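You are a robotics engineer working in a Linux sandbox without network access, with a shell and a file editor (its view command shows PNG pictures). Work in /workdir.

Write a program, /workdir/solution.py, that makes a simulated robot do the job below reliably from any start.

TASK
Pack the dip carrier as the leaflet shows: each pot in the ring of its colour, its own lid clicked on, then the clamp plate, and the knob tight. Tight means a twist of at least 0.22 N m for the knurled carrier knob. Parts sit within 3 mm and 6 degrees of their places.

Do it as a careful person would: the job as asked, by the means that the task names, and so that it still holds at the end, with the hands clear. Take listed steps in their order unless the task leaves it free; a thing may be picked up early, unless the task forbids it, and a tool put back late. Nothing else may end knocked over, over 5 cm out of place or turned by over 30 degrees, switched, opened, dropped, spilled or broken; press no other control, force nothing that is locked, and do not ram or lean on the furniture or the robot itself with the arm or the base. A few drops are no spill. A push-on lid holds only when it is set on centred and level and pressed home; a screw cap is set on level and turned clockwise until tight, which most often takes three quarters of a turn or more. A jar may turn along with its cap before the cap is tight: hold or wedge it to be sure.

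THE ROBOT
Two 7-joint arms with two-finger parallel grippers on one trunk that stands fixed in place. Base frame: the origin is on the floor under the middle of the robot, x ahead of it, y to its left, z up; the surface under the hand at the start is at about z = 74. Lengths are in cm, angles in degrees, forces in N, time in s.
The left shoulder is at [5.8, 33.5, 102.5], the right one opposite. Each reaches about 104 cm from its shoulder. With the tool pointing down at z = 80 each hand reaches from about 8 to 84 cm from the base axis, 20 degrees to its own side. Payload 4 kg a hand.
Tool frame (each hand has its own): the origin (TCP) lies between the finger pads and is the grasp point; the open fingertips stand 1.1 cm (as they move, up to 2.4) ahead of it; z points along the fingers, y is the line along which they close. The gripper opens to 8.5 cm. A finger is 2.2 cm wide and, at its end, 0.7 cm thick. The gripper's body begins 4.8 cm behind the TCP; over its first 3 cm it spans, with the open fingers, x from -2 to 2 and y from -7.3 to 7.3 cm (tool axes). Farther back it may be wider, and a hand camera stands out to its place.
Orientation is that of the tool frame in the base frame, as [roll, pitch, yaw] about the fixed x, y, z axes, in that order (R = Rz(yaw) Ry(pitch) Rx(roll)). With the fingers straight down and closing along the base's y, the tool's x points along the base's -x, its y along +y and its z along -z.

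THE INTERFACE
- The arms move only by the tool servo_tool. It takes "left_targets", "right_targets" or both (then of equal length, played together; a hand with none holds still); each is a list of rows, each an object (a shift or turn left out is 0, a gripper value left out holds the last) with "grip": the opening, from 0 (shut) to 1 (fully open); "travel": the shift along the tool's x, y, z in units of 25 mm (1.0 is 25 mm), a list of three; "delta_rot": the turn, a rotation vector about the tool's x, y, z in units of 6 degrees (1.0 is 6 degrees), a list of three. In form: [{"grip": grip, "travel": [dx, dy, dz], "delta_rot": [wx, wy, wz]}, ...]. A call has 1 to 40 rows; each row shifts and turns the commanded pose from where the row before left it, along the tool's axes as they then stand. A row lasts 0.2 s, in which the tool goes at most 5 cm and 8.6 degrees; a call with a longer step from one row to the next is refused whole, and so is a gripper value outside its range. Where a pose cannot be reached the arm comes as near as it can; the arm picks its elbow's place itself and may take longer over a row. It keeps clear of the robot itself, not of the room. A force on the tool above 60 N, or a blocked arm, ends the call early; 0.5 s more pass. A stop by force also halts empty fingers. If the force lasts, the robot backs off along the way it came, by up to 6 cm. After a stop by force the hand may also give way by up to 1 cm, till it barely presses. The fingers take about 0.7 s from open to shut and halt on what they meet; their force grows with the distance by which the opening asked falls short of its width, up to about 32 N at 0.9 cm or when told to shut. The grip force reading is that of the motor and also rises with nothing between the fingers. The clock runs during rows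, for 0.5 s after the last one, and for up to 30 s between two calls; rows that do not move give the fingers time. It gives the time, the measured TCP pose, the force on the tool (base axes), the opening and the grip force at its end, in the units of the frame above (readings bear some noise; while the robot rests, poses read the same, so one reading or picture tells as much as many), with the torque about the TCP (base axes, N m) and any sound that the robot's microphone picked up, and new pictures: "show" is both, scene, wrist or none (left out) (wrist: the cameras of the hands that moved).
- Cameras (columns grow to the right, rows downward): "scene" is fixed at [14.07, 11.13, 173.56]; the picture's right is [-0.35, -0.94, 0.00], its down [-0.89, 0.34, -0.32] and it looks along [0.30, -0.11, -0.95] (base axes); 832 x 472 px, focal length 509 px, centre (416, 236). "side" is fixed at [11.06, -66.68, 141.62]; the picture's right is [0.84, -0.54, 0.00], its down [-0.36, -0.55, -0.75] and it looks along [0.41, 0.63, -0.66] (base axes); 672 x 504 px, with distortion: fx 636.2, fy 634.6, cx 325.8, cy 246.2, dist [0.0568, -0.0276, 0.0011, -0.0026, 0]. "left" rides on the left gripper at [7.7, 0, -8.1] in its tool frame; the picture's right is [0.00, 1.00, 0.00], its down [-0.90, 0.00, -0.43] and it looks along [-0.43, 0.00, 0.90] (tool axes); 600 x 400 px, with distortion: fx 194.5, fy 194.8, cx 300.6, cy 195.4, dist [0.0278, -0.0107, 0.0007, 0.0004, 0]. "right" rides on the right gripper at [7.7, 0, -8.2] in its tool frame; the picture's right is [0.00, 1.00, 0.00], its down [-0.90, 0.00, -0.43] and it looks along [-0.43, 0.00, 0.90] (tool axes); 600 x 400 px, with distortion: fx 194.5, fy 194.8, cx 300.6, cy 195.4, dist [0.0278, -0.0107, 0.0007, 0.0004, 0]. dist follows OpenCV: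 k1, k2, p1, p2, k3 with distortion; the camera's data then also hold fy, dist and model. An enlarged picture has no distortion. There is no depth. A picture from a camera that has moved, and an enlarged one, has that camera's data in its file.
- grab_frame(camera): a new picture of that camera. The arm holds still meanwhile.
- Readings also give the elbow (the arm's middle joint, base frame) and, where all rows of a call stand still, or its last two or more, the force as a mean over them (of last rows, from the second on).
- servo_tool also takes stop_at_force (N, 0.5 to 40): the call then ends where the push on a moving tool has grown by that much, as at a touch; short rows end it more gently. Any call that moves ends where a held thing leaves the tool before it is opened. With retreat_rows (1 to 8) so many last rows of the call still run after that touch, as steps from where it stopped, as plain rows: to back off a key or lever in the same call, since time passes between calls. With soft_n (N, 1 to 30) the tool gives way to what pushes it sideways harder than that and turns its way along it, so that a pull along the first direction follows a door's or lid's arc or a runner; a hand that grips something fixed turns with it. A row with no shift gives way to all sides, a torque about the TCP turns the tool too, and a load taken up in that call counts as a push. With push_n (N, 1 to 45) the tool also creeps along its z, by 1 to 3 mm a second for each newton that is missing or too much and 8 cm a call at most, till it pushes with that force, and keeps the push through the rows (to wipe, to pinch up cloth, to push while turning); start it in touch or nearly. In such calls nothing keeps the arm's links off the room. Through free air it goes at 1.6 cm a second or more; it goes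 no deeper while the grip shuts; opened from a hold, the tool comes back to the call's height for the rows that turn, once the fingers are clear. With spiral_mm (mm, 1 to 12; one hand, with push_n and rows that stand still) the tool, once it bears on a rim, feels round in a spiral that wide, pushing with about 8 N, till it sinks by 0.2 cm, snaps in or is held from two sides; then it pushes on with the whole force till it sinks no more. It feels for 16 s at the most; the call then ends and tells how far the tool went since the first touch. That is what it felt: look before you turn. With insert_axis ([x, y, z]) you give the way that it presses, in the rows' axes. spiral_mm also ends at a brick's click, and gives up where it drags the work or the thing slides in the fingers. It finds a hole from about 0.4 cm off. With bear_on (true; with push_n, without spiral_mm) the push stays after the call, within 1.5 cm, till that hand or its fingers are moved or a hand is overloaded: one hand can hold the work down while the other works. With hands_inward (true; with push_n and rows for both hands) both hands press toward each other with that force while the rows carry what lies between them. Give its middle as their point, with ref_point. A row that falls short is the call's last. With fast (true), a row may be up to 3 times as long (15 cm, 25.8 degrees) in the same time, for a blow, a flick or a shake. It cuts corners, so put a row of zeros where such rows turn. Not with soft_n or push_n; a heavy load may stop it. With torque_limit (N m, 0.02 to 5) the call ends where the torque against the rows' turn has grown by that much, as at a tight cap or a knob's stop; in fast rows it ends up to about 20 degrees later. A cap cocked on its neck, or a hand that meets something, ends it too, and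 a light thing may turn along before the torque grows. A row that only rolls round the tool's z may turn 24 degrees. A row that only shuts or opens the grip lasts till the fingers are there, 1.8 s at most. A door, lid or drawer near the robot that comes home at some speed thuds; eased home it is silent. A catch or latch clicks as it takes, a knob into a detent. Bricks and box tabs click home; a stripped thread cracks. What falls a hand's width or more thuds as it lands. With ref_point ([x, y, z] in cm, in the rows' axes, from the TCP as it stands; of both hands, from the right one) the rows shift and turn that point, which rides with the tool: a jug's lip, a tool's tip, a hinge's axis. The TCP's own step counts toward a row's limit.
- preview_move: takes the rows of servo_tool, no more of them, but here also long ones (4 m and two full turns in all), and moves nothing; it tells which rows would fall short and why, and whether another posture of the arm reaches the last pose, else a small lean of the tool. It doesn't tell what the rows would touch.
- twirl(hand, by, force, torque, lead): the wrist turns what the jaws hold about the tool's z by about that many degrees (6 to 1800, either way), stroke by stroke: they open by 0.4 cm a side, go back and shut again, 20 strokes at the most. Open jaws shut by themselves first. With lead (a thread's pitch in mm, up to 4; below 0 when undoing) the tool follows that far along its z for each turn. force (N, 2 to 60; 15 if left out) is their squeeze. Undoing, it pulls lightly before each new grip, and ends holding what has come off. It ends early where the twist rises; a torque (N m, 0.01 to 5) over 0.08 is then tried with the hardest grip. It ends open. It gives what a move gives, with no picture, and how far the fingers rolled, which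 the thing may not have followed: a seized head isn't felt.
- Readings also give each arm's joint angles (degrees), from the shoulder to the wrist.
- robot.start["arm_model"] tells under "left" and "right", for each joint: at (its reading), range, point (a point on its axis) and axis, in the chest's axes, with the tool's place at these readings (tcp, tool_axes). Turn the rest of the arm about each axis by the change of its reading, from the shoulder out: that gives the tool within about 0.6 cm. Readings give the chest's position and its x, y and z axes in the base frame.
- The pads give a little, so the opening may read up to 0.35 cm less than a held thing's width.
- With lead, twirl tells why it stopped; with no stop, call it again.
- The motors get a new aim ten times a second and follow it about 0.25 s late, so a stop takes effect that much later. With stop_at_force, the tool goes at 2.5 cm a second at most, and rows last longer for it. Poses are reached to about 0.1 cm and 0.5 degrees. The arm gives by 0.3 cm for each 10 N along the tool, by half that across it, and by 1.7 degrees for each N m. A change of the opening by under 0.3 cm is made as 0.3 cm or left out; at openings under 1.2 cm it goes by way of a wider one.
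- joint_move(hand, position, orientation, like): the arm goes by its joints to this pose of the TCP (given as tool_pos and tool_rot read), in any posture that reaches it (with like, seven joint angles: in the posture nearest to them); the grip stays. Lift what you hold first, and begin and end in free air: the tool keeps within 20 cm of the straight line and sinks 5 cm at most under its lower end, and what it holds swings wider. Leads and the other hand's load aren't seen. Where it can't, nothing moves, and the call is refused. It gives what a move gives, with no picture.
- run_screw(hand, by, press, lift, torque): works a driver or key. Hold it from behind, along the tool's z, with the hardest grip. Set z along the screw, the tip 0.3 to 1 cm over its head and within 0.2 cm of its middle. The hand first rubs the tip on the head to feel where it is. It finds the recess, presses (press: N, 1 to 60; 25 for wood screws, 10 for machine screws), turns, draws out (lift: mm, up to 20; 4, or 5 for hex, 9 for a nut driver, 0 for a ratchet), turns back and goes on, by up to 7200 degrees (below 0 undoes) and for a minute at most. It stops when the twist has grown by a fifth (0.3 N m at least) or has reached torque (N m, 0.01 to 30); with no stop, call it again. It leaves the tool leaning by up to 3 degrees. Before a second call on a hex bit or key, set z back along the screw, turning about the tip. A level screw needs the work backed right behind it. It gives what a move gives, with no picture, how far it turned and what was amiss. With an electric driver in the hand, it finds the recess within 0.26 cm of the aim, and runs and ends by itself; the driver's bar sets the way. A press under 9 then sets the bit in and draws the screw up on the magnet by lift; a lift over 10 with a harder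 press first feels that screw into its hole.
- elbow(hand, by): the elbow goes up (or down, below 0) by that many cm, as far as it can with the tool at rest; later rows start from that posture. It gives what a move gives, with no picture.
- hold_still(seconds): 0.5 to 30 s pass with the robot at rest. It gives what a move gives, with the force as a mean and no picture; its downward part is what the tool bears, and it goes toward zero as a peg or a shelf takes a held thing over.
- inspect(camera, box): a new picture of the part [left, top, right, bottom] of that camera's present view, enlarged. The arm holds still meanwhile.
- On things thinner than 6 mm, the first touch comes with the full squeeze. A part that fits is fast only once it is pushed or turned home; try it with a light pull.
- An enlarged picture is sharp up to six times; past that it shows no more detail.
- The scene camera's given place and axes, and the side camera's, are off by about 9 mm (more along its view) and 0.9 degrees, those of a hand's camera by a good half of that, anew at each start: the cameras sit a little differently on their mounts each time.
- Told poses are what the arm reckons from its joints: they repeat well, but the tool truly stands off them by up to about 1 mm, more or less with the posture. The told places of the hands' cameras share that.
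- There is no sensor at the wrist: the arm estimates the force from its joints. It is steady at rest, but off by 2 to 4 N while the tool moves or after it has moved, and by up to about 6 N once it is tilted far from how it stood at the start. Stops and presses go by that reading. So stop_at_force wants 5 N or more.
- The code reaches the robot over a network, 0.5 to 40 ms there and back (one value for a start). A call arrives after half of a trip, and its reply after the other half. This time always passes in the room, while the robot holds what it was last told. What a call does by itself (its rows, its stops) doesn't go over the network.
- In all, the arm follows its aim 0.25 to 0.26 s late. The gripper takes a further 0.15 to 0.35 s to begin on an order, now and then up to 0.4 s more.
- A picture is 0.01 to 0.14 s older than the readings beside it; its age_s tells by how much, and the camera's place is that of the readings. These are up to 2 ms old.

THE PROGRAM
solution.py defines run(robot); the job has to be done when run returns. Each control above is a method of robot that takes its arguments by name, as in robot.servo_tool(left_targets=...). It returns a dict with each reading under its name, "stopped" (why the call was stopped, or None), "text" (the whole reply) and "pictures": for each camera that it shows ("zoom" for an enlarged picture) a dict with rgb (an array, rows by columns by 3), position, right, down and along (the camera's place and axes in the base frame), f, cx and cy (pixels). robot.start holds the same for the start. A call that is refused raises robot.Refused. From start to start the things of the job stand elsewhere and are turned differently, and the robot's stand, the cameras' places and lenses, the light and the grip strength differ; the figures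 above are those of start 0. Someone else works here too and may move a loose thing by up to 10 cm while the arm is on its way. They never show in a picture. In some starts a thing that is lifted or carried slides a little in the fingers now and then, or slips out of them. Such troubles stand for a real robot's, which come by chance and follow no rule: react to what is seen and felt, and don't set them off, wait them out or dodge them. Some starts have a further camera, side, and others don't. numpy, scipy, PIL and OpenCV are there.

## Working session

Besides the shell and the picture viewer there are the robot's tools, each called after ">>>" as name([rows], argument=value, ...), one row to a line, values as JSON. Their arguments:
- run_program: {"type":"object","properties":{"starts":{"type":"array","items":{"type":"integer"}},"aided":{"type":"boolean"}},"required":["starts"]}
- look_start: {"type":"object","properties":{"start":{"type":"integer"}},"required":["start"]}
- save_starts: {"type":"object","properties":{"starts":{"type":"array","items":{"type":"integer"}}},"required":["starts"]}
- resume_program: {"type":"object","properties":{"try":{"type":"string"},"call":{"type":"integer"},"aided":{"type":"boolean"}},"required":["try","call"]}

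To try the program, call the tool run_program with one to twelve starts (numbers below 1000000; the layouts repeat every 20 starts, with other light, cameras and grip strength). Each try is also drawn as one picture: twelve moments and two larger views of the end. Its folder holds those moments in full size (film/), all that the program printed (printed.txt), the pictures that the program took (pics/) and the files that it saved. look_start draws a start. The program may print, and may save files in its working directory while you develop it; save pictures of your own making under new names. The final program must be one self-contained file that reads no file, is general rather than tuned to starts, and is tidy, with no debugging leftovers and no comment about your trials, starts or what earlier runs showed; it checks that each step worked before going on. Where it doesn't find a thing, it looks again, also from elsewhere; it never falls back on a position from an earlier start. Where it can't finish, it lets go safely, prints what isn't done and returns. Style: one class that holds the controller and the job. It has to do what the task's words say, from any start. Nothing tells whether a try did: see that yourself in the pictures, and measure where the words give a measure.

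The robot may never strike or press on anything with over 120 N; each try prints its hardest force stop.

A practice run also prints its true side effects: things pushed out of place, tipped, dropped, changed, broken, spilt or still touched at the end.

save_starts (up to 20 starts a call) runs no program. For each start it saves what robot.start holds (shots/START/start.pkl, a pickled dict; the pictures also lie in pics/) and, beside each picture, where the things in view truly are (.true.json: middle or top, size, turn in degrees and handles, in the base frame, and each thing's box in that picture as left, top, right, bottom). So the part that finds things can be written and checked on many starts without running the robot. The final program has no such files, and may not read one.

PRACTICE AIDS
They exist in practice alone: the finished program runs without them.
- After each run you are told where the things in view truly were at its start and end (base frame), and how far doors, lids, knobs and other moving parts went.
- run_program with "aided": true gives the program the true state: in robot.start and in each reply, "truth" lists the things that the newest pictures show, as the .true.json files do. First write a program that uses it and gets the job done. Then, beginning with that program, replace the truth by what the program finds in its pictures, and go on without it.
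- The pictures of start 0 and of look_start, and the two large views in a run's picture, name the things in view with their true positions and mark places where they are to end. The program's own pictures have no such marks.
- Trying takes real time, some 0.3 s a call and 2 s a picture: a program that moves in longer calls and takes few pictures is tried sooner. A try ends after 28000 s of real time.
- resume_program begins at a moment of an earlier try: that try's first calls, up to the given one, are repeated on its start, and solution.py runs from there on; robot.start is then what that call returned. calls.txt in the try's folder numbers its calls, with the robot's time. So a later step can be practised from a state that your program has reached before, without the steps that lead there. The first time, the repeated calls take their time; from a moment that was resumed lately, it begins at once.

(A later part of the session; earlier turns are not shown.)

```bash
cd /workdir && cat ctl.py
```

```text
# ---------------------------------------------------------------- arms and grippers

SIDES = {"right": -1, "left": 1}
SHOULDER, WRIST = np.array([5.8, 33.5, 102.5]), 31.0
ELBOW_UP = [-15, 10, 0, 105, 0, 65, 118]
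FULL_OPENING, SPARE, FINGER = 8.53, 1.2, 2.2
CAMERA = np.array([7.7, 0, -8.15])
CAMERA_AXES = np.array([[0, 1, 0], [-0.9, 0, -0.43], [-0.43, 0, 0.9]]).T
STILL = {"travel": [0, 0, 0]}
# For each kind: its width in the jaws, and how far under its top the fingertips take it.
GRIPS = {"pot": (4.7, 2.3), "lid": (5.5, 0.9), "plate": (2.6, 1.2), "knob": (3.4, 1.7)}
# For each kind: how far over its seat it first meets it, and how far over it it is let go.
ENTRIES = {"pot": (RING_HEIGHT, 0), "lid": (0.8, 0.1), "plate": (3.0, 0), "knob": (1.3, 0.75)}
KNOB_PITCH = 0.125
# A stroke's span and the torque (N m) that ends it; the twist that the tight knob bears at rest.
LONG_STROKE, SHORT_STROKE, TIGHT_TORQUE = (216, 0.32), (42, 0.27), 0.25
# The middles of the parts of the table that are searched, in turn.
AREAS = [(44, -27), (44, 27), (31, -25), (54, -30), (31, 25), (54, 30), (38, -48), (38, 48), (31, 0), (54, 0)]
# A part that leans by more than TOPPLED is first laid down anew, the tool leaning by TURN_LEAN.
TOPPLED, TURN_LEAN = 65, 62
ATTEMPTS = 8


def attitude(yaw, axis=UP):
    """The tool's axes when it points down along axis; at yaw 0 its camera is toward the robot."""
    return swing(UP, axis) @ turn(UP * yaw) @ np.diag([-1.0, 1.0, -1.0])


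def yaw_at(hand, pos, twist):
    """The yaw at a place with the wrist twisted so far; it can twist from 20 to 330 degrees."""
    side = SIDES[hand]
    return np.degrees(np.arctan2(pos[1] - SHOULDER[1] * side, pos[0] - SHOULDER[0])) + side * twist


def yaw_of(hand, pos, rot):
    """A tool pose's yaw, counted within the wrist's range."""
    x = swing(-rot[:, 2], UP) @ rot[:, 0]
    least = yaw_at(hand, pos, 165) - 180
    return least + (np.degrees(np.arctan2(-x[1], -x[0])) - least) % 360


def stretch(hand, pos, rot):
    """The distance from shoulder to wrist; the elbow allows 24.5 to 73 cm."""
    return np.linalg.norm(pos - WRIST * rot[:, 2] - SHOULDER * [1, SIDES[hand], 1])


def planned_hold(kind, lean):
    """A part's place in the tool's frame, its top leaning toward the camera; at 90 it is held from its side."""
    (width, depth), height = GRIPS[kind], height_of(kind)
    rot, tip = turn([0, 180 - lean, 0]), UP * tip_reach(width)
    if 45 < lean < 135:
        return make_body(kind, tip - UP + rot[:, 2] * height / 2, rot)
    depth -= FINGER / 2 * abs(rot[0, 2])
    return make_body(kind, tip + rot[:, 2] * (depth if lean < 90 else height - depth), rot)


def tool_pose(part, hold, yaw):
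    """The tool's pose in which a part held in that way lies where this one does."""
    rot = swing(attitude(yaw) @ hold.rot[:, 2], part.rot[:, 2]) @ attitude(yaw)
    return part.pos - rot @ hold.pos, rot


def clearance(pos, rot, width, bodies):
    """The least gap between the gripper and the bodies."""
    tip = tip_reach(width)
    sections = [(0, tip), (0.7, tip), (1.6, tip - 1), (1.9, tip - 2.5), (3.0, tip - 4.2), (3.3, -4.8), (0, -4.8)]
    points = [[x, side * (width / 2 + out), z] for out, z in sections for side in (-1, 1) for x in (-1.2, 0, 1.2)]
    points += [CAMERA + [x, y, 2.5] for x in (-2.5, 2.5) for y in (-3, 0, 3)]
    points += [[-x, y, -z] for x, z in [(2, 4.8), (4, 8), (4.5, 11), (5, 14)] for y in (-3, 0, 3)]
    return gap(pos + np.array(points) @ rot.T, [body for body in bodies if flat_distance(body.pos, pos) < 20])


def label(name):
    return " ".join(word for word in name[::-1] if word)


class Packer:
    """Both arms' controller and the job. A step that goes wrong raises RuntimeError."""

    def __init__(self, robot):
        self.robot = robot
        self.state = dict(robot.start)
        self.sounds = ""
        self.hand = "right"
        self.aims, self.mounts, self.tints = {}, {}, {}
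        self.carrier, self.rings = None, None
        self.loose, self.packed, self.clicked = {}, [], []
        self.held, self.taken_at = None, []
        self.shunned, self.blocked = [], []
        self.setbacks = dict.fromkeys(STEPS, 0)

    # ------------------------------------------------------------ moving

    def call(self, control, **arguments):
        reply = getattr(self.robot, control)(**arguments)
        self.state.update(reply)
        self.sounds += str(reply.get("heard") or "")
        if reply.get("stopped") or control == "joint_move" or "push_n" in arguments:
            self.aims.pop(self.hand, None)
        return reply

    def reading(self, name):
        return self.state[f"{self.hand}_{name}"]

    def width(self):
        return self.reading("gripper_width")

    def pose(self):
        rot = Rotation.from_euler("xyz", self.reading("tool_rot"), degrees=True).as_matrix()
        return np.array(self.reading("tool_pos"), float), rot

    def aim(self):
        """The pose that the arm was last sent to if it got there, else the pose it has."""
        pos, rot = self.pose()
        aim = self.aims.get(self.hand)
        return aim if aim and np.linalg.norm(aim[0] - pos) < 0.2 and np.abs(aim[1] - rot).max() < 0.015 else (pos, rot)

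    def upright(self, pos, twist):
        return attitude(yaw_at(self.hand, pos, twist))

    def table(self):
        return self.carrier.pos[2] - BASE_HEIGHT if self.carrier else TABLE_Z

    def play(self, rows, **options):
        """Run the rows; gives why they were stopped, if they were."""
        for first in range(0, len(rows), 40):
            targets = {self.hand + "_targets": rows[first:first + 40]}
            stopped = self.call("servo_tool", **targets, **options).get("stopped")
            if stopped and self.held and "left the tool" in stopped:
                raise RuntimeError("it slipped out of the fingers")
            if stopped:
                return stopped
        return None

    def rows_to(self, places, end=None, pace=4.0):
        """Rows that lead through the places, while the tool turns evenly to the axes end."""
        pos, rot = self.aim()
        end = rot if end is None else end
        yaws = (yaw_of(self.hand, pos, rot), yaw_of(self.hand, places[-1], end))
        axes = (-rot[:, 2], -end[:, 2])
        places = np.vstack([pos, places])
        way = np.cumsum(np.r_[0, np.linalg.norm(np.diff(places, axis=0), axis=1) + 1e-6])
        count = int(max(way[-1] / pace, (abs(yaws[1] - yaws[0]) + 1.5 * angle(*axes)) / 7.5)) + 1
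        rows = []
        for s in np.arange(1, count + 1) / count:
            to_pos = np.array([np.interp(s * way[-1], way, column) for column in places.T])
            to_rot = attitude((1 - s) * yaws[0] + s * yaws[1], unit((1 - s) * axes[0] + s * axes[1]))
            rows.append({"travel": (rot.T @ (to_pos - pos) / 2.5).tolist(),
                         "delta_rot": (Rotation.from_matrix(rot.T @ to_rot).as_rotvec(degrees=True) / 6).tolist()})
            pos, rot = to_pos, to_rot
        self.aims[self.hand] = (pos, rot)
        return rows

    def move(self, pos, rot=None, via=(), pace=4.0, within=0.6):
        """Go to a pose through free air, correcting until the tool is within that distance."""
        rot = self.aim()[1] if rot is None else rot
        for places in ([*via, pos], [pos], [pos], [pos]):
            stopped = self.play(self.rows_to(places, rot, pace) + [STILL] * 2)
            if stopped:
                raise RuntimeError(stopped)
            reached, axes = self.pose()
            miss = np.linalg.norm(reached - pos) + 3 * Rotation.from_matrix(axes.T @ rot).magnitude()
            if miss < within:
                return
            self.aims.pop(self.hand)
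        if miss > 0.8:
            raise RuntimeError("the arm can't reach its place")

    def feel(self, pos, force=8, pace=0.3):
        """Go to a place until something is touched; gives the way that is left."""
        way = unit(pos - self.pose()[0])
        self.play(self.rows_to([pos], pace=pace) + [STILL], stop_at_force=force)
        return float((pos - self.pose()[0]) @ way)

    def push(self, force, seconds=1.0, **options):
        self.play([STILL] * int(seconds * 5), push_n=force, **options)

    def grip(self, width):
        self.play([{"grip": float(np.clip(width / FULL_OPENING, 0, 1))}])

    def rise(self, z):
        """Draw the tool back along itself, then up to that height."""
        pos, rot = self.pose()
        if pos[2] < z - 0.6:
            clear = pos - rot[:, 2] * min((z - pos[2]) / -rot[2, 2], 5)
            self.move(np.r_[clear[:2], z], via=[clear], pace=2.0, within=2)

    def travel(self, pos, rot, within=0.6):
        """Take the empty hand to a pose, over all that stands on the table."""
        cruise = self.table() + 14
        self.rise(cruise)
        if pos[2] < cruise - 1:
            self.move(np.r_[pos[:2], cruise], rot, within=2)
        self.move(pos, rot, within=within)

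    def park(self):
        """Take the hand out to its side, and its elbow up if the arm is wound round."""
        place = np.array([38, 42 * SIDES[self.hand], self.table() + 26])
        rot = self.upright(place, 60)
        if np.linalg.norm(self.pose()[0] - place) > 2:
            self.travel(place, rot, within=8)
        if np.abs(np.subtract(self.reading("joint angles"), ELBOW_UP)).max() > 100:
            self.call("joint_move", hand=self.hand, position=place.tolist(), like=ELBOW_UP,
                      orientation=Rotation.from_matrix(rot).as_euler("xyz", degrees=True).tolist())

    def use(self, hand):
        """Make this the working hand, with the other out of its way."""
        self.hand = "left" if hand == "right" else "right"
        self.park()
        self.hand = hand

    # ------------------------------------------------------------ looking

    def look(self, target, radius):
        """An enlarged picture of a ball about the target."""
        pos, rot = self.pose()
        local = (target - pos - rot @ CAMERA) @ rot @ CAMERA_AXES
        middle = np.array([300, 195]) + 194.5 * local[:2] / local[2]
        half = min(194.5 * radius * np.linalg.norm(local) / local[2] ** 2, 199) * np.array([1.5, 1])
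        corner = np.clip(middle - half, 0, [600, 400] - 2 * half)
        reply = self.call("inspect", camera=self.hand, box=[int(v) for v in np.r_[corner, corner + 2 * half]])
        return make_view(reply["pictures"]["zoom"], self.mounts.get(self.hand, np.zeros(6)), (pos, rot), self.width())

    def look_down(self, target, height, radius, twist=40, back=2.5):
        """Look at the target from that height, the tool drawn back from over it."""
        rot = self.upright(target, twist)
        self.travel(target + UP * height - rot[:, 0] * back, rot, within=8)
        return self.look(target, radius)

    def find_carrier(self):
        """Find the carrier and its rings' colours anew; what lies on it has gone along with it."""
        z = self.table() + BASE_HEIGHT
        riders = [part for part in self.loose.values() if flat_distance(part.pos, self.carrier.pos) < BASE_RADIUS]
        kinds = sorted({name[0] for name in self.packed} | {part.kind for part in riders})
        self.rise(z + 12)
        self.grip(FULL_OPENING)
        for x, y, twist in [(47, 0, 40), (42, 8, 80), (52, -8, 120), (54, 10, 40), (38, -10, 80)]:
            seen = spot_carrier(self.look_down(np.array([x, y, z]), 24, 24, twist), z, kinds)
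            if seen.score < 0.35:
                continue
            seen = make_body("carrier", np.r_[seen.pos[:2], z], swing(seen.rot[:, 2], UP) @ seen.rot)
            views = [self.look_down(seen.pos, height, 11.5, twist, back)
                     for twist, height, back in [(25, 13, 1.5), (70, 20, -3), (115, 13.5, 2), (190, 13, 1.5)]]
            if self.hand not in self.mounts:
                result = calibrate(seen, views)
                result = result and calibrate(self.touch_post(result[1]), views)
                if not result:
                    continue
                self.mounts[self.hand], seen = result
                views = [remount(view, result[0]) for view in views]
            seen = fit(seen, views, (1, 1, 0, 0, 0, 3), 0.5, load_of(seen, kinds))
            if seen.score > 0.4:
                for part in riders:
                    part.pos = part.pos + seen.pos - self.carrier.pos
                self.carrier = seen
                self.rings, tints = ring_tints(seen, views)
                self.tints.setdefault(self.hand, tints)
                return
        raise RuntimeError("the carrier wasn't found")

    def touch_post(self, carrier):
        """The carrier at its true height, felt with the fingertips on the top of its post."""
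        offset = UP * (POST_HEIGHT + tip_reach(0))
        self.grip(0)
        self.move(carrier.pos + offset + UP * 2, self.upright(carrier.pos, 115), within=0.2)
        if self.feel(carrier.pos + offset - UP * 1.5, force=6, pace=0.2) < 0.2:
            raise RuntimeError("the carrier's post wasn't felt")
        self.push(6)
        z = (self.pose()[0] - offset)[2]
        self.rise(z + 13)
        self.grip(FULL_OPENING)
        return moved(carrier, np.r_[carrier.pos[:2], z])

    def fixed(self):
        return [self.carrier] + [self.seat(name) for name in self.packed]

    def around(self, name):
        """All that stands on the table, but for that part."""
        return self.fixed() + [body for other, body in self.loose.items() if other != name]

    def survey(self, centre, wanted):
        """Look over the table round the centre and note its parts; after a setback the wanted one may lie anyhow."""
        self.use("left" if centre[1] > 0 else "right")
        self.rise(self.table() + 14)
        self.grip(FULL_OPENING)
        spots = [[np.clip(centre[0] + x, 24, 56), centre[1] + y * SIDES[self.hand], self.table() + 2]
                 for x, y in [(8, -7), (-8, -7), (-8, 7), (8, 7)]]
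        views = [self.look_down(np.array(spot), 21, 21, twist) for spot, twist in zip(spots, (30, 45, 30, 45))]
        kinds = sorted({name[0] for name in STEPS if name not in self.packed})
        self.note(spot_parts(views, centre, self.table(), kinds, self.fixed()), views)
        if self.setbacks[wanted] and not (wanted in self.loose and self.loose[wanted].score > 0.6):
            others = self.around(wanted)
            fallen = (body for body in spot_fallen(views, centre, self.table(), wanted[0], others)
                      if colour_misses(body, views, self.tints[self.hand], others).get(wanted[1], 1) < 0.15)
            if body := next(fallen, None):
                body.colour, body.misses = wanted[1], {wanted[1]: 0.0}
                self.loose[wanted] = body

    def note(self, bodies, views, weight=2):
        """Add newly seen parts to those known, and share out the names among them by kind and colour."""
        known = [part for part in self.loose.values() if all(flat_distance(part.pos, b.pos) > 2 for b in bodies)]
        parts, names = known + bodies, [name for name in STEPS if name not in self.packed]
< truncated lines 305-392 >
...self.plan(name)
            self.use(hand)
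            pos, rot = tool_pose(part, hold, yaw)
            self.shunned.append((hand, pos, rot))
            self.travel(pos - rot[:, 2] * 11 - rot[:, 0], rot, within=2)
            self.grip(width + SPARE)
            views = [self.look(part.pos, 10)]
            seen = self.refit(name, views, 0.9)
            if seen and angle(seen.rot[:, 2], part.rot[:, 2]) < 20:
                pos, rot = tool_pose(seen, hold, yaw)
                self.move(pos - rot[:, 2] * 6.5, rot)
                if self.feel(pos - rot[:, 2] * (depth + 1.1), force=10, pace=0.5) > 0.8:
                    raise RuntimeError("the fingers didn't get down to it")
                self.play([STILL])
                views.append(self.look(seen.pos - seen.rot[:, 2], 7 if part.kind == "plate" else 4.5))
                seen = self.refit(name, views, 0.4)
                if seen and angle(seen.rot[:, 2], part.rot[:, 2]) < 25:
                    return seen, tool_pose(seen, hold, yaw)
            last = [part.pos]
        raise RuntimeError("it wasn't seen well enough to take it")

    def pick(self, name):
        """Take a part; where a finger lands on something beside it, try again from other sides."""
        for _ in range(4):
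            part, (pos, rot) = self.approach(name)
            width, depth = GRIPS[part.kind]
            self.move(pos - rot[:, 2] * (depth + 0.5), rot, pace=1.0, within=0.2)
            self.shunned.pop()
            free = self.reading("force")[2]
            if self.feel(pos, force=7) < 0.3:
                self.grip(0)
                if abs(self.width() - width) < 0.4 and self.reading("force")[2] - free < 9:
                    self.taken_at.append(self.pose())
                    self.hold(part)
                    return
                self.grip(width + SPARE)
            self.blocked.append((pos, rot[:, 1]))
        raise RuntimeError("the fingers didn't get hold of it")

    def hold(self, part):
        """Note where the part is in the tool's frame."""
        pos, rot = self.pose()
        self.held = moved(part, rot.T @ (part.pos - pos), rot.T @ part.rot)

    def in_hand(self):
        pos, rot = self.pose()
        return moved(self.held, pos + rot @ self.held.pos, rot @ self.held.rot)

    def let_go(self):
        part = self.in_hand()
        self.loose[part.kind, part.colour] = part
        self.held = None
        self.grip(GRIPS[part.kind][0] + SPARE)

    # ------------------------------------------------------------ setting down

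    def seat(self, name):
        """A part as it is to sit on the carrier."""
        kind, colour = name
        ring = RINGS[self.rings[COLOURS.index(colour)]] if colour else np.zeros(3)
        return make_body(kind, self.carrier.pos + self.carrier.rot @ ring + UP * SEATS[kind], colour=colour)

    def carry(self, goal, end):
        """Lift the held part and carry it till the TCP is over the goal: above the pots, round the post."""
        (pos, rot), centre = self.pose(), self.carrier.pos
        a, b = (complex(*(p - centre)[:2]) for p in (pos, goal))
        s = np.linspace(0, 1, 25)
        way = a + s * (b - a)
        inner, outer = np.minimum([abs(b), abs(a)], BASE_RADIUS)
        round_post = self.held.colour and min(inner, outer) > RING_CIRCLE - 2
        if round_post and np.abs(way).min() < min(inner, outer) - 0.3:
            way = np.r_[a, (outer + s * (inner - outer)) * np.exp(1j * (np.angle(a) + s * np.angle(b / a))), b]
        hang = min(z_range(moved(self.held, r @ self.held.pos, r @ self.held.rot))[0] for r in (rot, end))
        height = (SEATS["lid"] if round_post else POST_HEIGHT) + 1.4 - hang
        way = centre + np.column_stack(np.broadcast_arrays(way.real, way.imag, height))
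        self.move(np.r_[pos[:2], max(way[0, 2], pos[2])], pace=1.0)
        self.move(way[-1], end, via=way[1:-1], pace=2.0)

    def sight(self):
        """Measure the held part and the carrier in one picture."""
        part = self.in_hand()
        view = self.look((part.pos + self.carrier.pos + UP * 2) / 2, 11)
        seen = fit(part, [view], (0.4, 0.06, 0.5, 1.5, 8, 0), 0.8, frame=self.pose()[1])
        if seen.score < 0.45:
            raise RuntimeError("it wasn't seen in the fingers")
        rot = self.pose()[1]
        self.hold(moved(seen, rot=swing(seen.rot[:, 2], -rot[:, 2]) @ seen.rot)
                  if angle(seen.rot[:, 2], -rot[:, 2]) < 1.5 else seen)
        mark, *cover = self.fixed()[-1:] if part.kind == "knob" else self.fixed()
        found = fit(mark, [view], (0.5, 0.5, 0, 0, 0, 2 if mark is self.carrier else 0), 0.5, [seen] + cover)
        if found.score < 0.45:
            raise RuntimeError("the carrier isn't where it was")
        self.carrier = moved(self.carrier, self.carrier.pos + found.pos - mark.pos,
                             found.rot @ mark.rot.T @ self.carrier.rot)

    def set_on(self, name):
        """Carry the held part to its seat, lower it into place and let go; if it sticks, measure it anew."""
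        kind = name[0]
        entry, rest = ENTRIES[kind]
        yaw = self.best_yaw(self.hand, self.seat(name), self.held)[1]
        pos, rot = tool_pose(self.seat(name), self.held, yaw)
        self.shunned.append((self.hand, pos, rot))
        for tries in (4, 16):
            self.carry(pos - attitude(yaw)[:, 0] * (6.0 if kind == "plate" else 0), rot)
            self.sight()
            pos, rot = tool_pose(self.seat(name), self.held, yaw)
            self.move(pos + UP * (entry + 0.5), rot, via=[np.r_[pos[:2], self.pose()[0][2]]], pace=1.0, within=0.12)
            self.sounds = ""
            if self.lower(pos + UP * rest, rot, -0.12 if kind == "lid" else 0.25, tries):
                self.let_go()
                return
        raise RuntimeError("it didn't go into its place")

    def lower(self, pos, rot, past, tries):
        """Feel down to a place, aiming that far past it; where the part stands on an edge, try a little beside."""
        place = pos
        for count in range(tries):
            if self.feel(place - UP * past, force=7, pace=0.15) - past < 0.3:
                return True
            place = pos + turn(UP * 137.5 * count) @ [0.055 * np.sqrt(count), 0, 0]
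            self.move(np.r_[place[:2], self.pose()[0][2] + 0.4], rot, within=0.07)
        return False

    def turn_over(self, name):
        """Lay a part down with the tool leaning: from its side it comes upright, from its top on its side."""
        pos, rot = self.best_turn(self.hand, name, self.held)[1:]
        self.shunned.append((self.hand, pos, rot))
        self.lay_down(pos, rot)

    def lay_down(self, pos, rot):
        self.carry(pos, rot)
        self.move(pos + UP * 1.2, pace=1.0)
        self.feel(pos - UP, force=6, pace=0.2)
        self.let_go()

    def put_back(self):
        """Set what the fingers still hold down where it was taken, and let go."""
        if self.held and abs(self.width() - GRIPS[self.held.kind][0]) < 0.5:
            self.lay_down(*self.taken_at[-1])
        elif self.held:
            self.let_go()

    def on_seat(self, name, play):
        """Look whether a part lies level on its seat, and at most that much too high."""
        seat = self.seat(name)
        if name not in self.loose or flat_distance(self.loose[name].pos, seat.pos) > 1:
            return False
        radius = 7 if seat.kind == "plate" else 5.5
        cover = [body for body in self.around(name) if body.pos[2] > seat.pos[2] - 0.2]
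        self.rise(seat.pos[2] + 8)
        for twist in (None, 60, 150, 240):
            if twist is None and np.linalg.norm(self.pose()[0] - seat.pos) > 10:
                continue
            view = self.look_down(seat.pos - UP, 10, radius, twist, 0) if twist else self.look(seat.pos - UP, radius)
            seen = fit(moved(seat, seat.pos + UP * (play - 0.3)), [view], (0.5, 0.5, 0.5, 5, 5, 0), 0.6, cover)
            if seen.score > 0.45:
                self.loose[name] = seen
                centred = flat_distance(seen.pos, seat.pos) < (0.9 if seat.kind == "knob" else 0.3)
                if centred and -0.4 < seen.pos[2] - seat.pos[2] < play and tilt_of(seen) < 4:
                    return True
        return False

    # ------------------------------------------------------------ fastening

    def press(self, top, force):
        """Press on a spot with the shut fingertips; gives how much higher it was than thought."""
        pos = top + UP * tip_reach(0)
        if stretch(self.hand, pos, attitude(0)) > 70:
            self.use("left" if self.hand == "right" else "right")
        if flat_distance(self.pose()[0], pos) > 3:
            self.travel(pos + UP * 6, self.upright(pos, 90))
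        here, rot = self.aim()
        self.move(pos + UP * 1.5, swing(-rot[:, 2], UP) @ rot, via=[np.r_[here[:2], pos[2] + 1.5]], pace=1.5)
        self.grip(0)
        self.feel(pos - UP * 0.3, force=6, pace=0.2)
        self.push(force, 2.0)
        high = self.pose()[0][2] - pos[2]
        self.rise(pos[2] + 4)
        self.grip(FULL_OPENING)
        return high

    def click(self, name):
        """Press a lid home, until it is heard to snap."""
        for force in (30, 42):
            high = self.press(self.seat(name).pos, force)
            if "snap" in self.sounds and high < 0.35:
                self.clicked.append(name)
                return
        raise RuntimeError("it didn't click on")

    def stroke(self, span, torque):
        """Turn the knob clockwise and let go; gives whether the torque stopped it, and the twist it then bore.

        The torque reading shifts as the arm moves, so the twist is its drop as the jaws open.
        """
        width = GRIPS["knob"][0]
        pos = self.seat(("knob", None)).pos + UP * (tip_reach(width) - GRIPS["knob"][1])
        middle = yaw_at(self.hand, pos, 175)
        self.move(pos + UP * KNOB_PITCH * span / 360, attitude(middle + span / 2), pace=1.0, within=0.25)
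        self.grip(0)
        if abs(self.width() - width) > 0.4:
            raise RuntimeError("the fingers didn't get hold of it")
        stopped = self.play(self.rows_to([pos], attitude(middle - span / 2 + 12)), torque_limit=torque)
        self.play(self.rows_to([pos], turn(UP * -12) @ self.aim()[1]) + [STILL] * 2)
        held = self.reading("moment")[2]
        self.grip(width + SPARE)
        return bool(stopped), held - self.reading("moment")[2]

    def tighten(self):
        """Run the knob down in long strokes; once it resists, short ones have to find it firm again and again.

        A lid that pops under the plate may slacken it, so more strokes follow then.
        """
        top = self.seat(("knob", None)).pos
        if self.pose()[0][2] > top[2] + 4:
            self.travel(top + UP * 5, self.upright(top, 175))
            self.grip(GRIPS["knob"][0] + SPARE)
        self.sounds = ""
        twists, free, quiet = [], 0, 0
        for _ in range(60):
            pops = self.sounds.count("pop")
            stopped, twist = self.stroke(*(SHORT_STROKE if twists else LONG_STROKE))
            quiet = quiet + 1 if self.sounds.count("pop") == pops else 0
            free = 0 if stopped or twist > TIGHT_TORQUE else free + 1
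            if free > 1:
                twists = []
            elif not free:
                twists.append(twist)
                if len(twists) >= (5 if quiet >= 3 else 9) and max(twists[1:]) > TIGHT_TORQUE:
                    return
        raise RuntimeError("it didn't get tight")

    def lids_fast(self):
        """A lid may pop under the plate as that is screwed down; it then snaps shut again."""
        return self.sounds.count("pop") <= self.sounds.count("snap")

    def press_lids_again(self):
        for colour in COLOURS:
            if not self.lids_fast():
                top = self.seat(("lid", colour)).pos
                self.press(top + 0.6 * unit((top - self.carrier.pos) * [1, 1, 0]), 30)
        if not self.lids_fast():
            raise RuntimeError("a lid has come loose under the plate")

    # ------------------------------------------------------------ the job

    def get_ready(self):
        """Measure each hand's camera on the carrier, and look for all parts."""
        for self.hand in SIDES:
            self.park()
        for hand in SIDES:
            if hand not in self.tints:
                self.use(hand)
                self.find_carrier()
        self.search(STEPS)

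    def next_part(self):
        """The nearest part of the leaflet's present step; one that keeps failing waits till there is more room."""
        def burden(name):
            distance = flat_distance(self.loose[name].pos, self.carrier.pos) if name in self.loose else 100
            return distance + 15 * max(self.setbacks[name] - 1, 0) * (distance > BASE_RADIUS)

        left = [name for name in STEPS if name not in self.packed]
        return min((name for name in left if name[0] == left[0][0] and self.setbacks[name] < ATTEMPTS),
                   key=burden, default=None)

    def pack(self, name):
        """One attempt at a step; a part that an earlier one left on its seat isn't taken up again."""
        kind = name[0]
        if (kind == "lid" and name not in self.clicked) or not self.on_seat(name, ENTRIES[kind][1] + 0.3):
            self.pick(name)
            if angle(self.held.rot[:, 2], -UP) > 45:
                self.turn_over(name)
                raise RuntimeError("it had toppled and was turned")
            self.set_on(name)
            if kind == "lid":
                self.click(name)
        if kind == "knob":
            self.tighten()
            self.press_lids_again()
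        if not self.on_seat(name, 0.3):
            raise RuntimeError("it doesn't sit in its place")
        self.packed.append(name)
        del self.loose[name]
        self.shunned, self.blocked = [], []

    def attempt(self, what, *actions):
        """Do the actions in turn; gives whether all of them worked."""
        try:
            for action in actions:
                action()
        except (RuntimeError, ValueError, self.robot.Refused) as trouble:
            print(f"{what}: {trouble}")
            self.aims.clear()
            return False
        return True

    def run(self):
        ready = worked = any(self.attempt("looking", self.get_ready) for _ in range(ATTEMPTS))
        while ready and (name := self.next_part()):
            recovery = [] if worked else [self.put_back, self.find_carrier]
            worked = self.attempt(label(name), *recovery, lambda: self.pack(name))
            self.setbacks[name] += not worked
        self.attempt("letting go", self.put_back)
        for self.hand in (self.hand, *SIDES):
            self.attempt("parking", self.park)
        left = [label(name) for name in STEPS if name not in self.packed]
        print("not done: " + ", ".join(left) if left else "the carrier is packed")


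def run(robot):
    Packer(robot).run()
```

```bash
cd /workdir && cat dbg.py; for k in k4 k5 k6; do echo "--- $k"; cat $k.py; done; ls runs/023_start217 | head -50; sed -n 300,420p runs/023_start217/calls.txt | cut -c1-200
```

```text
# ================================================================ practice wrapper
import pickle, time, traceback
np.set_printoptions(precision=2, suppress=True, linewidth=200)
LOG = open('log.txt', 'w', buffering=1)
def log(*a): print(*a, file=LOG)
def show(b): return 'None' if b is None else f'{b.colour or ""} {b.kind} {b.pos} t{tilt_of(b):.1f} s{b.score:.2f}'
DBG = Record(twists=[], n=0, calls=0, depth=0, quiet=0)
_fit = fit
def fit(body, views, *a, **k):
    r = _fit(body, views, *a, **k)
    if not DBG.quiet: log('      fit', show(r), 'd', r.pos - body.pos, 'pics', [v.n for v in views])
    return r
def _quiet(f):
    def g(*a, **k):
        DBG.quiet += 1
        try: r = f(*a, **k)
        finally: DBG.quiet -= 1
        if f.__name__ in ('spot_parts', 'spot_fallen'):
            for b in r[:12 if f.__name__ == 'spot_parts' else 0] + [b for i, b in enumerate(r) if f.__name__ == 'spot_fallen' and all(np.linalg.norm(middle_of(b) - middle_of(o)) > 1 for o in r[:i])]: log('      ' + f.__name__, show(b))
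        if f.__name__ == 'calibrate' and r: log('      cal', r[0], r[1].pos)
        return r
    return g
spot_parts = _quiet(spot_parts); spot_fallen = _quiet(spot_fallen); calibrate = _quiet(calibrate)
class Spy:
    def __init__(s, robot): s.r = robot; s.start = robot.start; s.Refused = robot.Refused; s.p = None
    def __getattr__(s, name):
        def f(**k):
            r = getattr(s.r, name)(**k); DBG.calls += 1
            if name == 'inspect': s.pic = r['pictures']['zoom']; return r
            h = s.p.hand; rows = k.get(h + '_targets', [])
            log(f'    #{DBG.calls} {name[:5]} {h[0]} n{len(rows)}', {a: b for a, b in k.items() if 'targets' not in a and a != 'hand'} or '', 'g%.2f' % rows[0]['grip'] if rows and 'grip' in rows[0] else '',
                't', r.get('time_s'), r.get(h + '_tool_pos'), r.get(h + '_tool_rot'), 'F', r.get(h + '_force'), 'Mz', r.get(h + '_moment', [0] * 3)[2], 'w', r.get(h + '_gripper_width'), 'J', np.round(r.get(h + '_joint angles', [0] * 7)).astype(int).tolist(),
                ('e', np.array(r[h + '_tool_pos']) - s.p.aims[h][0])[1] if h in s.p.aims else '', (r.get('stopped') or '')[:70], {a: b for a, b in r.items() if not a.startswith(('left', 'right', 'chest', 'stopped')) and a not in ('text', 'pictures', 'time_s', 'stopped', 'truth')} or '')
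            return r
        return f
def _trace(name):
    f = getattr(Packer, name)
    def g(self, *a, **k):
        log(f'> {name}', *[x for x in a if isinstance(x, (str, tuple))], f'(after call {DBG.calls})')
        if name == 'pack': pickle.dump({k: v for k, v in self.__dict__.items() if k not in ('robot', 'state', 'plan', 'set_on')}, open(f'state{DBG.calls}.pkl', 'wb'))
        try: return f(self, *a, **k)
        except RuntimeError as e:
            log(f'!! {name}: {e}'); raise
    setattr(Packer, name, g)
for _n in 'find_carrier survey pack carry sight click tighten on_seat put_back turn_over press_lids_again'.split():
    if hasattr(Packer, _n): _trace(_n)
_plan = Packer.plan
def plan(self, name):
    t = time.process_time(); r = _plan(self, name); part = self.loose[name]; pos, rot = tool_pose(part, r[1], r[2])
    log(f'  PLAN {show(part)} {r[0]} lean {np.degrees(np.arctan2(r[1].rot[0, 2], -r[1].rot[2, 2])):.0f} twist {(r[2] - yaw_at(r[0], part.pos, 0)) * SIDES[r[0]]:.0f} d {stretch(r[0], pos, rot):.1f} clear {clearance(pos, rot, GRIPS[part.kind][0] + SPARE, self.around(name)):.1f} cpu {time.process_time() - t:.1f}')
    return r
Packer.plan = plan
_stroke = Packer.stroke
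def stroke(self, span, torque):
    r = _stroke(self, span, torque); log(f'  STROKE {span} {r[1]:.2f} {r[0]} {self.sounds}'); DBG.twists.append(('L' if span > 100 else '') + ('S' if r[0] else '') + '%d' % (100 * r[1])); return r
Packer.stroke = stroke
_look = Packer.look
def look(self, target, radius):
    v = _look(self, target, radius); DBG.n += 1; v.n = DBG.n
    p = dict(self.robot.pic); p['rgb'] = cv2.imencode('.png', p['rgb'])[1]
    p.update(tool=self.pose(), hand=self.hand, width=self.width(), mount=self.mounts.get(self.hand, np.zeros(6)))
    pickle.dump(p, open(f'v{DBG.n:03d}.pkl', 'wb')); log(f'    look {DBG.n}', v.rgb.shape, 'grain %.3f' % v.grain)
    return v
Packer.look = look
def run(robot):
    spy = Spy(robot); p = Packer(spy); spy.p = p; t = time.time()
    try: MAIN(p)
    except Exception: traceback.print_exc(file=LOG); print(traceback.format_exc()[-600:])
    print('twists', *DBG.twists[:50], 'pops', p.sounds.count('pop'), p.sounds.count('snap'), 'calls', DBG.calls, 'pics', DBG.n, 'sim', p.state['time_s'], 'real %.0f' % (time.time() - t))
def MAIN(p): p.run()
def resume(p, path):
    p.__dict__.update(pickle.load(open('/workdir/runs/' + path, 'rb'))); p.__dict__.setdefault('aims', {})
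--- k4
def MAIN(p):
    p.hand='right'
    pos=p.pose()[0]; pos[2]-=0.03
    def rep(s):
        T={t['name']:t for t in p.robot.r.grab_frame(camera='right')['truth']}
        k=T['knurled carrier knob']
        print(s,'knob',k['yaw'],k['centre'][2],k['foot_top_z'],'plate',T['clamp plate']['centre'][2],T['clamp plate']['foot_top_z'],T['clamp plate']['tilt'],'lids',[(t['centre'][2],*t['foot_top_z']) for n,t in sorted(T.items()) if n.endswith('dip lid')],p.sounds); p.sounds=''
    def rot(d): p.play(p.rows_to([pos], turn(UP*d)@p.aim()[1])+[STILL]*2)
    rep('start')
    for i in range(7): rot(-20); rep('-20')
    for i in range(7): rot(22); rep('+22')
--- k5
def MAIN(p):
    def truth(cam='scene'):
        return {t['name']:t for t in p.robot.r.grab_frame(camera=cam)['truth']}
    T=truth(); k=T['knurled carrier knob']
    p.hand='right'
    pos=np.array(k['centre'])+UP*(1.25+tip_reach(3.4)-1.7)
    mid=yaw_at('right',pos,175)
    p.travel(pos+UP*5,attitude(mid-60)); p.grip(4.6); p.move(pos,pace=1.0,within=.15)
    def rot(d): p.play(p.rows_to([pos], turn(UP*d)@p.aim()[1])+[STILL]*2)
    for d in [6,6,6,6,10,10,10,15,15,20,20,-20,-20,-15,-15,-10,-10,-10,-10,-10,-10,-10,-10]:
        p.grip(0); rot(d); m=p.reading('moment')[2]; p.grip(4.6); m-=p.reading('moment')[2]
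        T=truth('right'); k=T['knurled carrier knob']
        print(d,'%.2f'%m,k['yaw'],k['centre'][2],T['clamp plate']['centre'][2],T['clamp plate']['tilt'],''.join(str(t['centre'][2])[-1] for n,t in sorted(T.items()) if n.endswith('dip lid')),p.sounds); p.sounds=''
    p.park()
--- k6
def MAIN(p):
    name=('knob',None)
    for p.hand in SIDES: p.park()
    p.use('right'); p.find_carrier(); p.survey(AREAS[0],name)
    p.plan=lambda n:(lambda h:('right',h,p.best_yaw('right',p.loose[n],h)[1]))(planned_hold('knob',0))
    p.pick(name); p.set_on(name)
    out=[]
    def rep(a):
        k={t['name']:t for t in p.robot.r.grab_frame(camera='right')['truth']}['knurled carrier knob']
        out.append('%s:%d/%s%s'%(a,k['yaw'],k['centre'][2],p.sounds)); p.sounds=''
    rep('set')
    for i in range(9): r=p.stroke(216,2.0)
    rep('9L')
    p.stroke(150,2.0); rep('150')
    for i in range(14): r=p.stroke(24,2.0); rep('%d'%(100*r[1]))
    for i in range(2): r=p.stroke(216,.32); rep('L%d'%r[0])
    p.park(); print(*out); DBG.twists=[]
calls.txt
film
film.png
log.txt
pics
printed.txt
solution.py
state113.pkl
state132.pkl
state152.pkl
state179.pkl
state204.pkl
state231.pkl
state256.pkl
state281.pkl
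state299.pkl
state559.pkl
state57.pkl
state76.pkl
state94.pkl
v001.pkl
v002.pkl
v003.pkl
v004.pkl
v005.pkl
v006.pkl
v007.pkl
v008.pkl
v009.pkl
v010.pkl
v011.pkl
v012.pkl
v013.pkl
v014.pkl
v015.pkl
v016.pkl
v017.pkl
v018.pkl
v019.pkl
v020.pkl
v021.pkl
v022.pkl
v023.pkl
v024.pkl
v025.pkl
v026.pkl
v027.pkl
v028.pkl
v029.pkl
v030.pkl
300 498.4 s servo_tool
301 499.3 s servo_tool
302 499.3 s inspect
303 500.7 s servo_tool
304 503.0 s servo_tool
305 503.8 s servo_tool
306 503.8 s inspect
307 505.0 s servo_tool
308 507.4 s servo_tool
309 509.2 s servo_tool
310 512.1 s servo_tool
311 516.9 s servo_tool
312 516.9 s inspect
313 518.3 s servo_tool
314 519.4 s servo_tool
315 520.6 s servo_tool
316 523.1 s servo_tool
317 524.2 s servo_tool
318 525.3 s servo_tool
319 526.4 s servo_tool
320 527.6 s servo_tool
321 530.0 s servo_tool
322 531.1 s servo_tool
323 532.4 s servo_tool
324 534.2 s servo_tool
325 545.2 s servo_tool
326 546.5 s servo_tool
327 547.6 s servo_tool
328 554.6 s servo_tool
329 555.7 s servo_tool
330 562.6 s servo_tool
331 563.9 s servo_tool
332 565.8 s servo_tool
333 572.5 s servo_tool
334 573.8 s servo_tool
335 583.1 s servo_tool
336 584.5 s servo_tool
337 586.3 s servo_tool
338 593.1 s servo_tool
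339 594.7 s servo_tool
340 606.4 s servo_tool
341 607.8 s servo_tool
342 608.7 s servo_tool
343 615.4 s servo_tool
344 617.0 s servo_tool
345 623.9 s servo_tool
346 625.3 s servo_tool
347 627.1 s servo_tool
348 633.9 s servo_tool
349 635.5 s servo_tool
350 646.8 s servo_tool
351 648.1 s servo_tool
352 650.0 s servo_tool
353 656.7 s servo_tool
354 658.4 s servo_tool
355 666.4 s servo_tool
356 667.8 s servo_tool
357 670.1 s servo_tool
358 676.8 s servo_tool
359 678.4 s servo_tool
360 685.3 s servo_tool
361 686.7 s servo_tool
362 688.5 s servo_tool
363 695.3 s servo_tool
364 696.4 s servo_tool
365 703.7 s servo_tool
366 705.0 s servo_tool
367 706.9 s servo_tool
368 713.6 s servo_tool
369 715.3 s servo_tool
370 722.5 s servo_tool
371 723.9 s servo_tool
372 725.8 s servo_tool
373 732.5 s servo_tool
374 733.8 s servo_tool
375 737.8 s servo_tool
376 739.2 s servo_tool
377 740.3 s servo_tool
378 741.4 s servo_tool
379 743.0 s servo_tool
380 745.0 s servo_tool
381 746.3 s servo_tool
382 747.4 s servo_tool
383 752.0 s servo_tool
384 753.1 s servo_tool
385 754.2 s servo_tool
386 755.5 s servo_tool
387 756.6 s servo_tool
388 759.4 s servo_tool
389 761.0 s servo_tool
390 762.2 s servo_tool
391 764.3 s servo_tool
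392 766.2 s servo_tool
393 767.9 s servo_tool
394 769.8 s servo_tool
395 771.7 s servo_tool
396 773.0 s servo_tool
397 774.3 s servo_tool
398 778.9 s servo_tool
399 781.2 s servo_tool
400 782.4 s servo_tool
401 783.7 s servo_tool
402 785.6 s servo_tool
403 788.3 s servo_tool
404 790.1 s servo_tool
405 791.8 s servo_tool
406 793.1 s servo_tool
407 794.6 s servo_tool
408 796.4 s servo_tool
409 797.7 s servo_tool
410 799.5 s servo_tool
411 800.8 s servo_tool
412 801.9 s servo_tool
413 803.7 s servo_tool
414 805.3 s servo_tool
415 806.1 s servo_tool
416 807.4 s servo_tool
417 808.6 s servo_tool
418 809.9 s servo_tool
419 811.7 s servo_tool
420 813.5 s servo_tool
```

```bash
cd /workdir && sed -n 303,395p ctl.py
```

```text
        known = [part for part in self.loose.values() if all(flat_distance(part.pos, b.pos) > 2 for b in bodies)]
        parts, names = known + bodies, [name for name in STEPS if name not in self.packed]
        for body in bodies:
            misses = colour_misses(body, views, self.tints[self.hand], [part for part in parts if part is not body])
            body.misses = {colour: weight * miss for colour, miss in misses.items()}
        trusts = [np.clip(part.score, 0.3, 0.55) for part in known] + [body.score for body in bodies]
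        gains = np.array([[max(trust - part.misses.get(colour, 1), 0) * (part.kind == kind)
                           for part, trust in zip(parts, trusts)] for kind, colour in names])
        self.loose = {names[i]: parts[j] for i, j in zip(*linear_sum_assignment(-gains)) if gains[i, j] > 0}
        for name, part in self.loose.items():
            part.colour = name[1]

    def search(self, names, first=()):
        """Survey more and more of the table, until these parts are known."""
        for centre in [*first, *AREAS]:
            missing = [name for name in names if name not in self.loose]
            if missing:
                self.survey(centre, missing[0])

    def refit(self, name, views, reach):
        """A loose part as these views show it; None if the last of them doesn't, or shows another."""
        part, others = self.loose.pop(name), self.around(name)
        seen = fit(part, views, (1, 1, 0.4, 5, 5, 0), reach, others, np.eye(3) if tilt_of(part) < 45 else part.rot)
        if self.setbacks[name]:
            seen = either_way_up(seen, views, others)
        if support(seen, views[-1:], others) < 0.43:
            return None
        if tilt_of(seen) < 3.5:
            seen = fit(moved(seen, rot=np.eye(3)), views, (1, 1, 0.4, 0, 0, 0), 0.15, others)
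        self.note([seen], views, weight=6)
        return seen if self.loose.get(name) is seen else None

    # ------------------------------------------------------------ picking up

    def cost(self, hand, name, pos, rot):
        """How ill a tool pose suits: by the arm's reach, the room about it, and what was tried there in vain."""
        camera, wrist, reach = pos + rot @ CAMERA, pos - WRIST * rot[:, 2], stretch(hand, pos, rot)
        twist = SIDES[hand] * (yaw_of(hand, pos, rot) - yaw_at(hand, pos, 0))
        return (8 * max(1.3 - clearance(pos, rot, GRIPS[name[0]][0] + SPARE, self.around(name)), 0)
                + abs(twist - 80) / 100 + 0.5 * max(30 - twist, twist - 300, 0)
                + 8 * abs(rot[2, 1]) + 0.5 * max(pos[2] + 6 - camera[2], 0)
                + sum(0.5 * max(20 - x, x - self.carrier.pos[0] - 17, 0) for x in (camera[0], wrist[0]))
                + 0.5 * max(28 - reach, reach - 68, 0) + 8 * max(26 - reach, reach - 70.5, 0)
                + sum(4 for h, p, r in self.shunned
                      if h == hand and flat_distance(p, pos) < 2 and np.abs(r - rot).max() < 0.35)
                + sum(5 * (line @ rot[:, 1]) ** 4 for p, line in self.blocked if flat_distance(p, pos) < 2))

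    def best_yaw(self, hand, part, hold):
        """The cost and yaw of the best tool pose at a part."""
        yaws = [yaw_at(hand, part.pos, twist) for twist in range(30, 301, 6)]
        return min((self.cost(hand, (part.kind, part.colour), *tool_pose(part, hold, yaw)), yaw) for yaw in yaws)

    def best_turn(self, hand, name, hold):
        """The cost and tool pose for laying a toppled part down anew, where some part was taken away."""
        options = []
        for spot, _ in self.taken_at or [(self.loose[name].pos, None)]:
            room = min(flat_distance(spot, body.pos) - footprint(body) for body in self.around(name))
            for twist in range(75, 286, 15):
                rot = attitude(yaw_at(hand, spot, twist)) @ turn([0, TURN_LEAN, 0])
                pos = resting(name[0], spot, rot @ hold.rot, self.table() + BOARD).pos - rot @ hold.pos
                options.append((self.cost(hand, name, pos, rot) + 4 * max(4.5 - room, 0), pos, rot))
        return min(options, key=lambda option: option[0])

    def plan(self, name):
        """The hand, hold and yaw that suit both where the part lies and where it goes next."""
        part, best = self.loose[name], (np.inf,)
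        tilt = tilt_of(part)
        leans = range(-28, 29, 4) if tilt < TOPPLED else range(62, 91, 7) if tilt < 125 else [90 + TURN_LEAN]
        options = [(bool(lean) + abs(lean) / (4 * GRIPS[part.kind][1]) + 0.3 * max(-SIDES[hand] * part.pos[1], 0),
                    hand, lean) for hand in SIDES for lean in leans]
        for extra, hand, lean in sorted(options):
            if extra < best[0]:
                hold = planned_hold(part.kind, lean)
                cost, yaw = self.best_yaw(hand, part, hold)
                if extra + cost < best[0]:
                    then = (self.best_yaw(hand, self.seat(name), hold) if tilt < TOPPLED
                            else self.best_turn(hand, name, hold))
                    best = min(best, (extra + cost + then[0], hand, hold, yaw), key=lambda option: option[0])
        return best[1:]

    def approach(self, name):
        """Bring the open fingers just over a part; gives it as seen from there, and the pose to take it in."""
        last = []
        for _ in range(4):
            self.search([name], last)
            if name not in self.loose:
                raise RuntimeError("it wasn't found")
            part = self.loose[name]
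            width, depth = GRIPS[part.kind]
            hand, hold, yaw = self.plan(name)
            self.use(hand)
            pos, rot = tool_pose(part, hold, yaw)
            self.shunned.append((hand, pos, rot))
```

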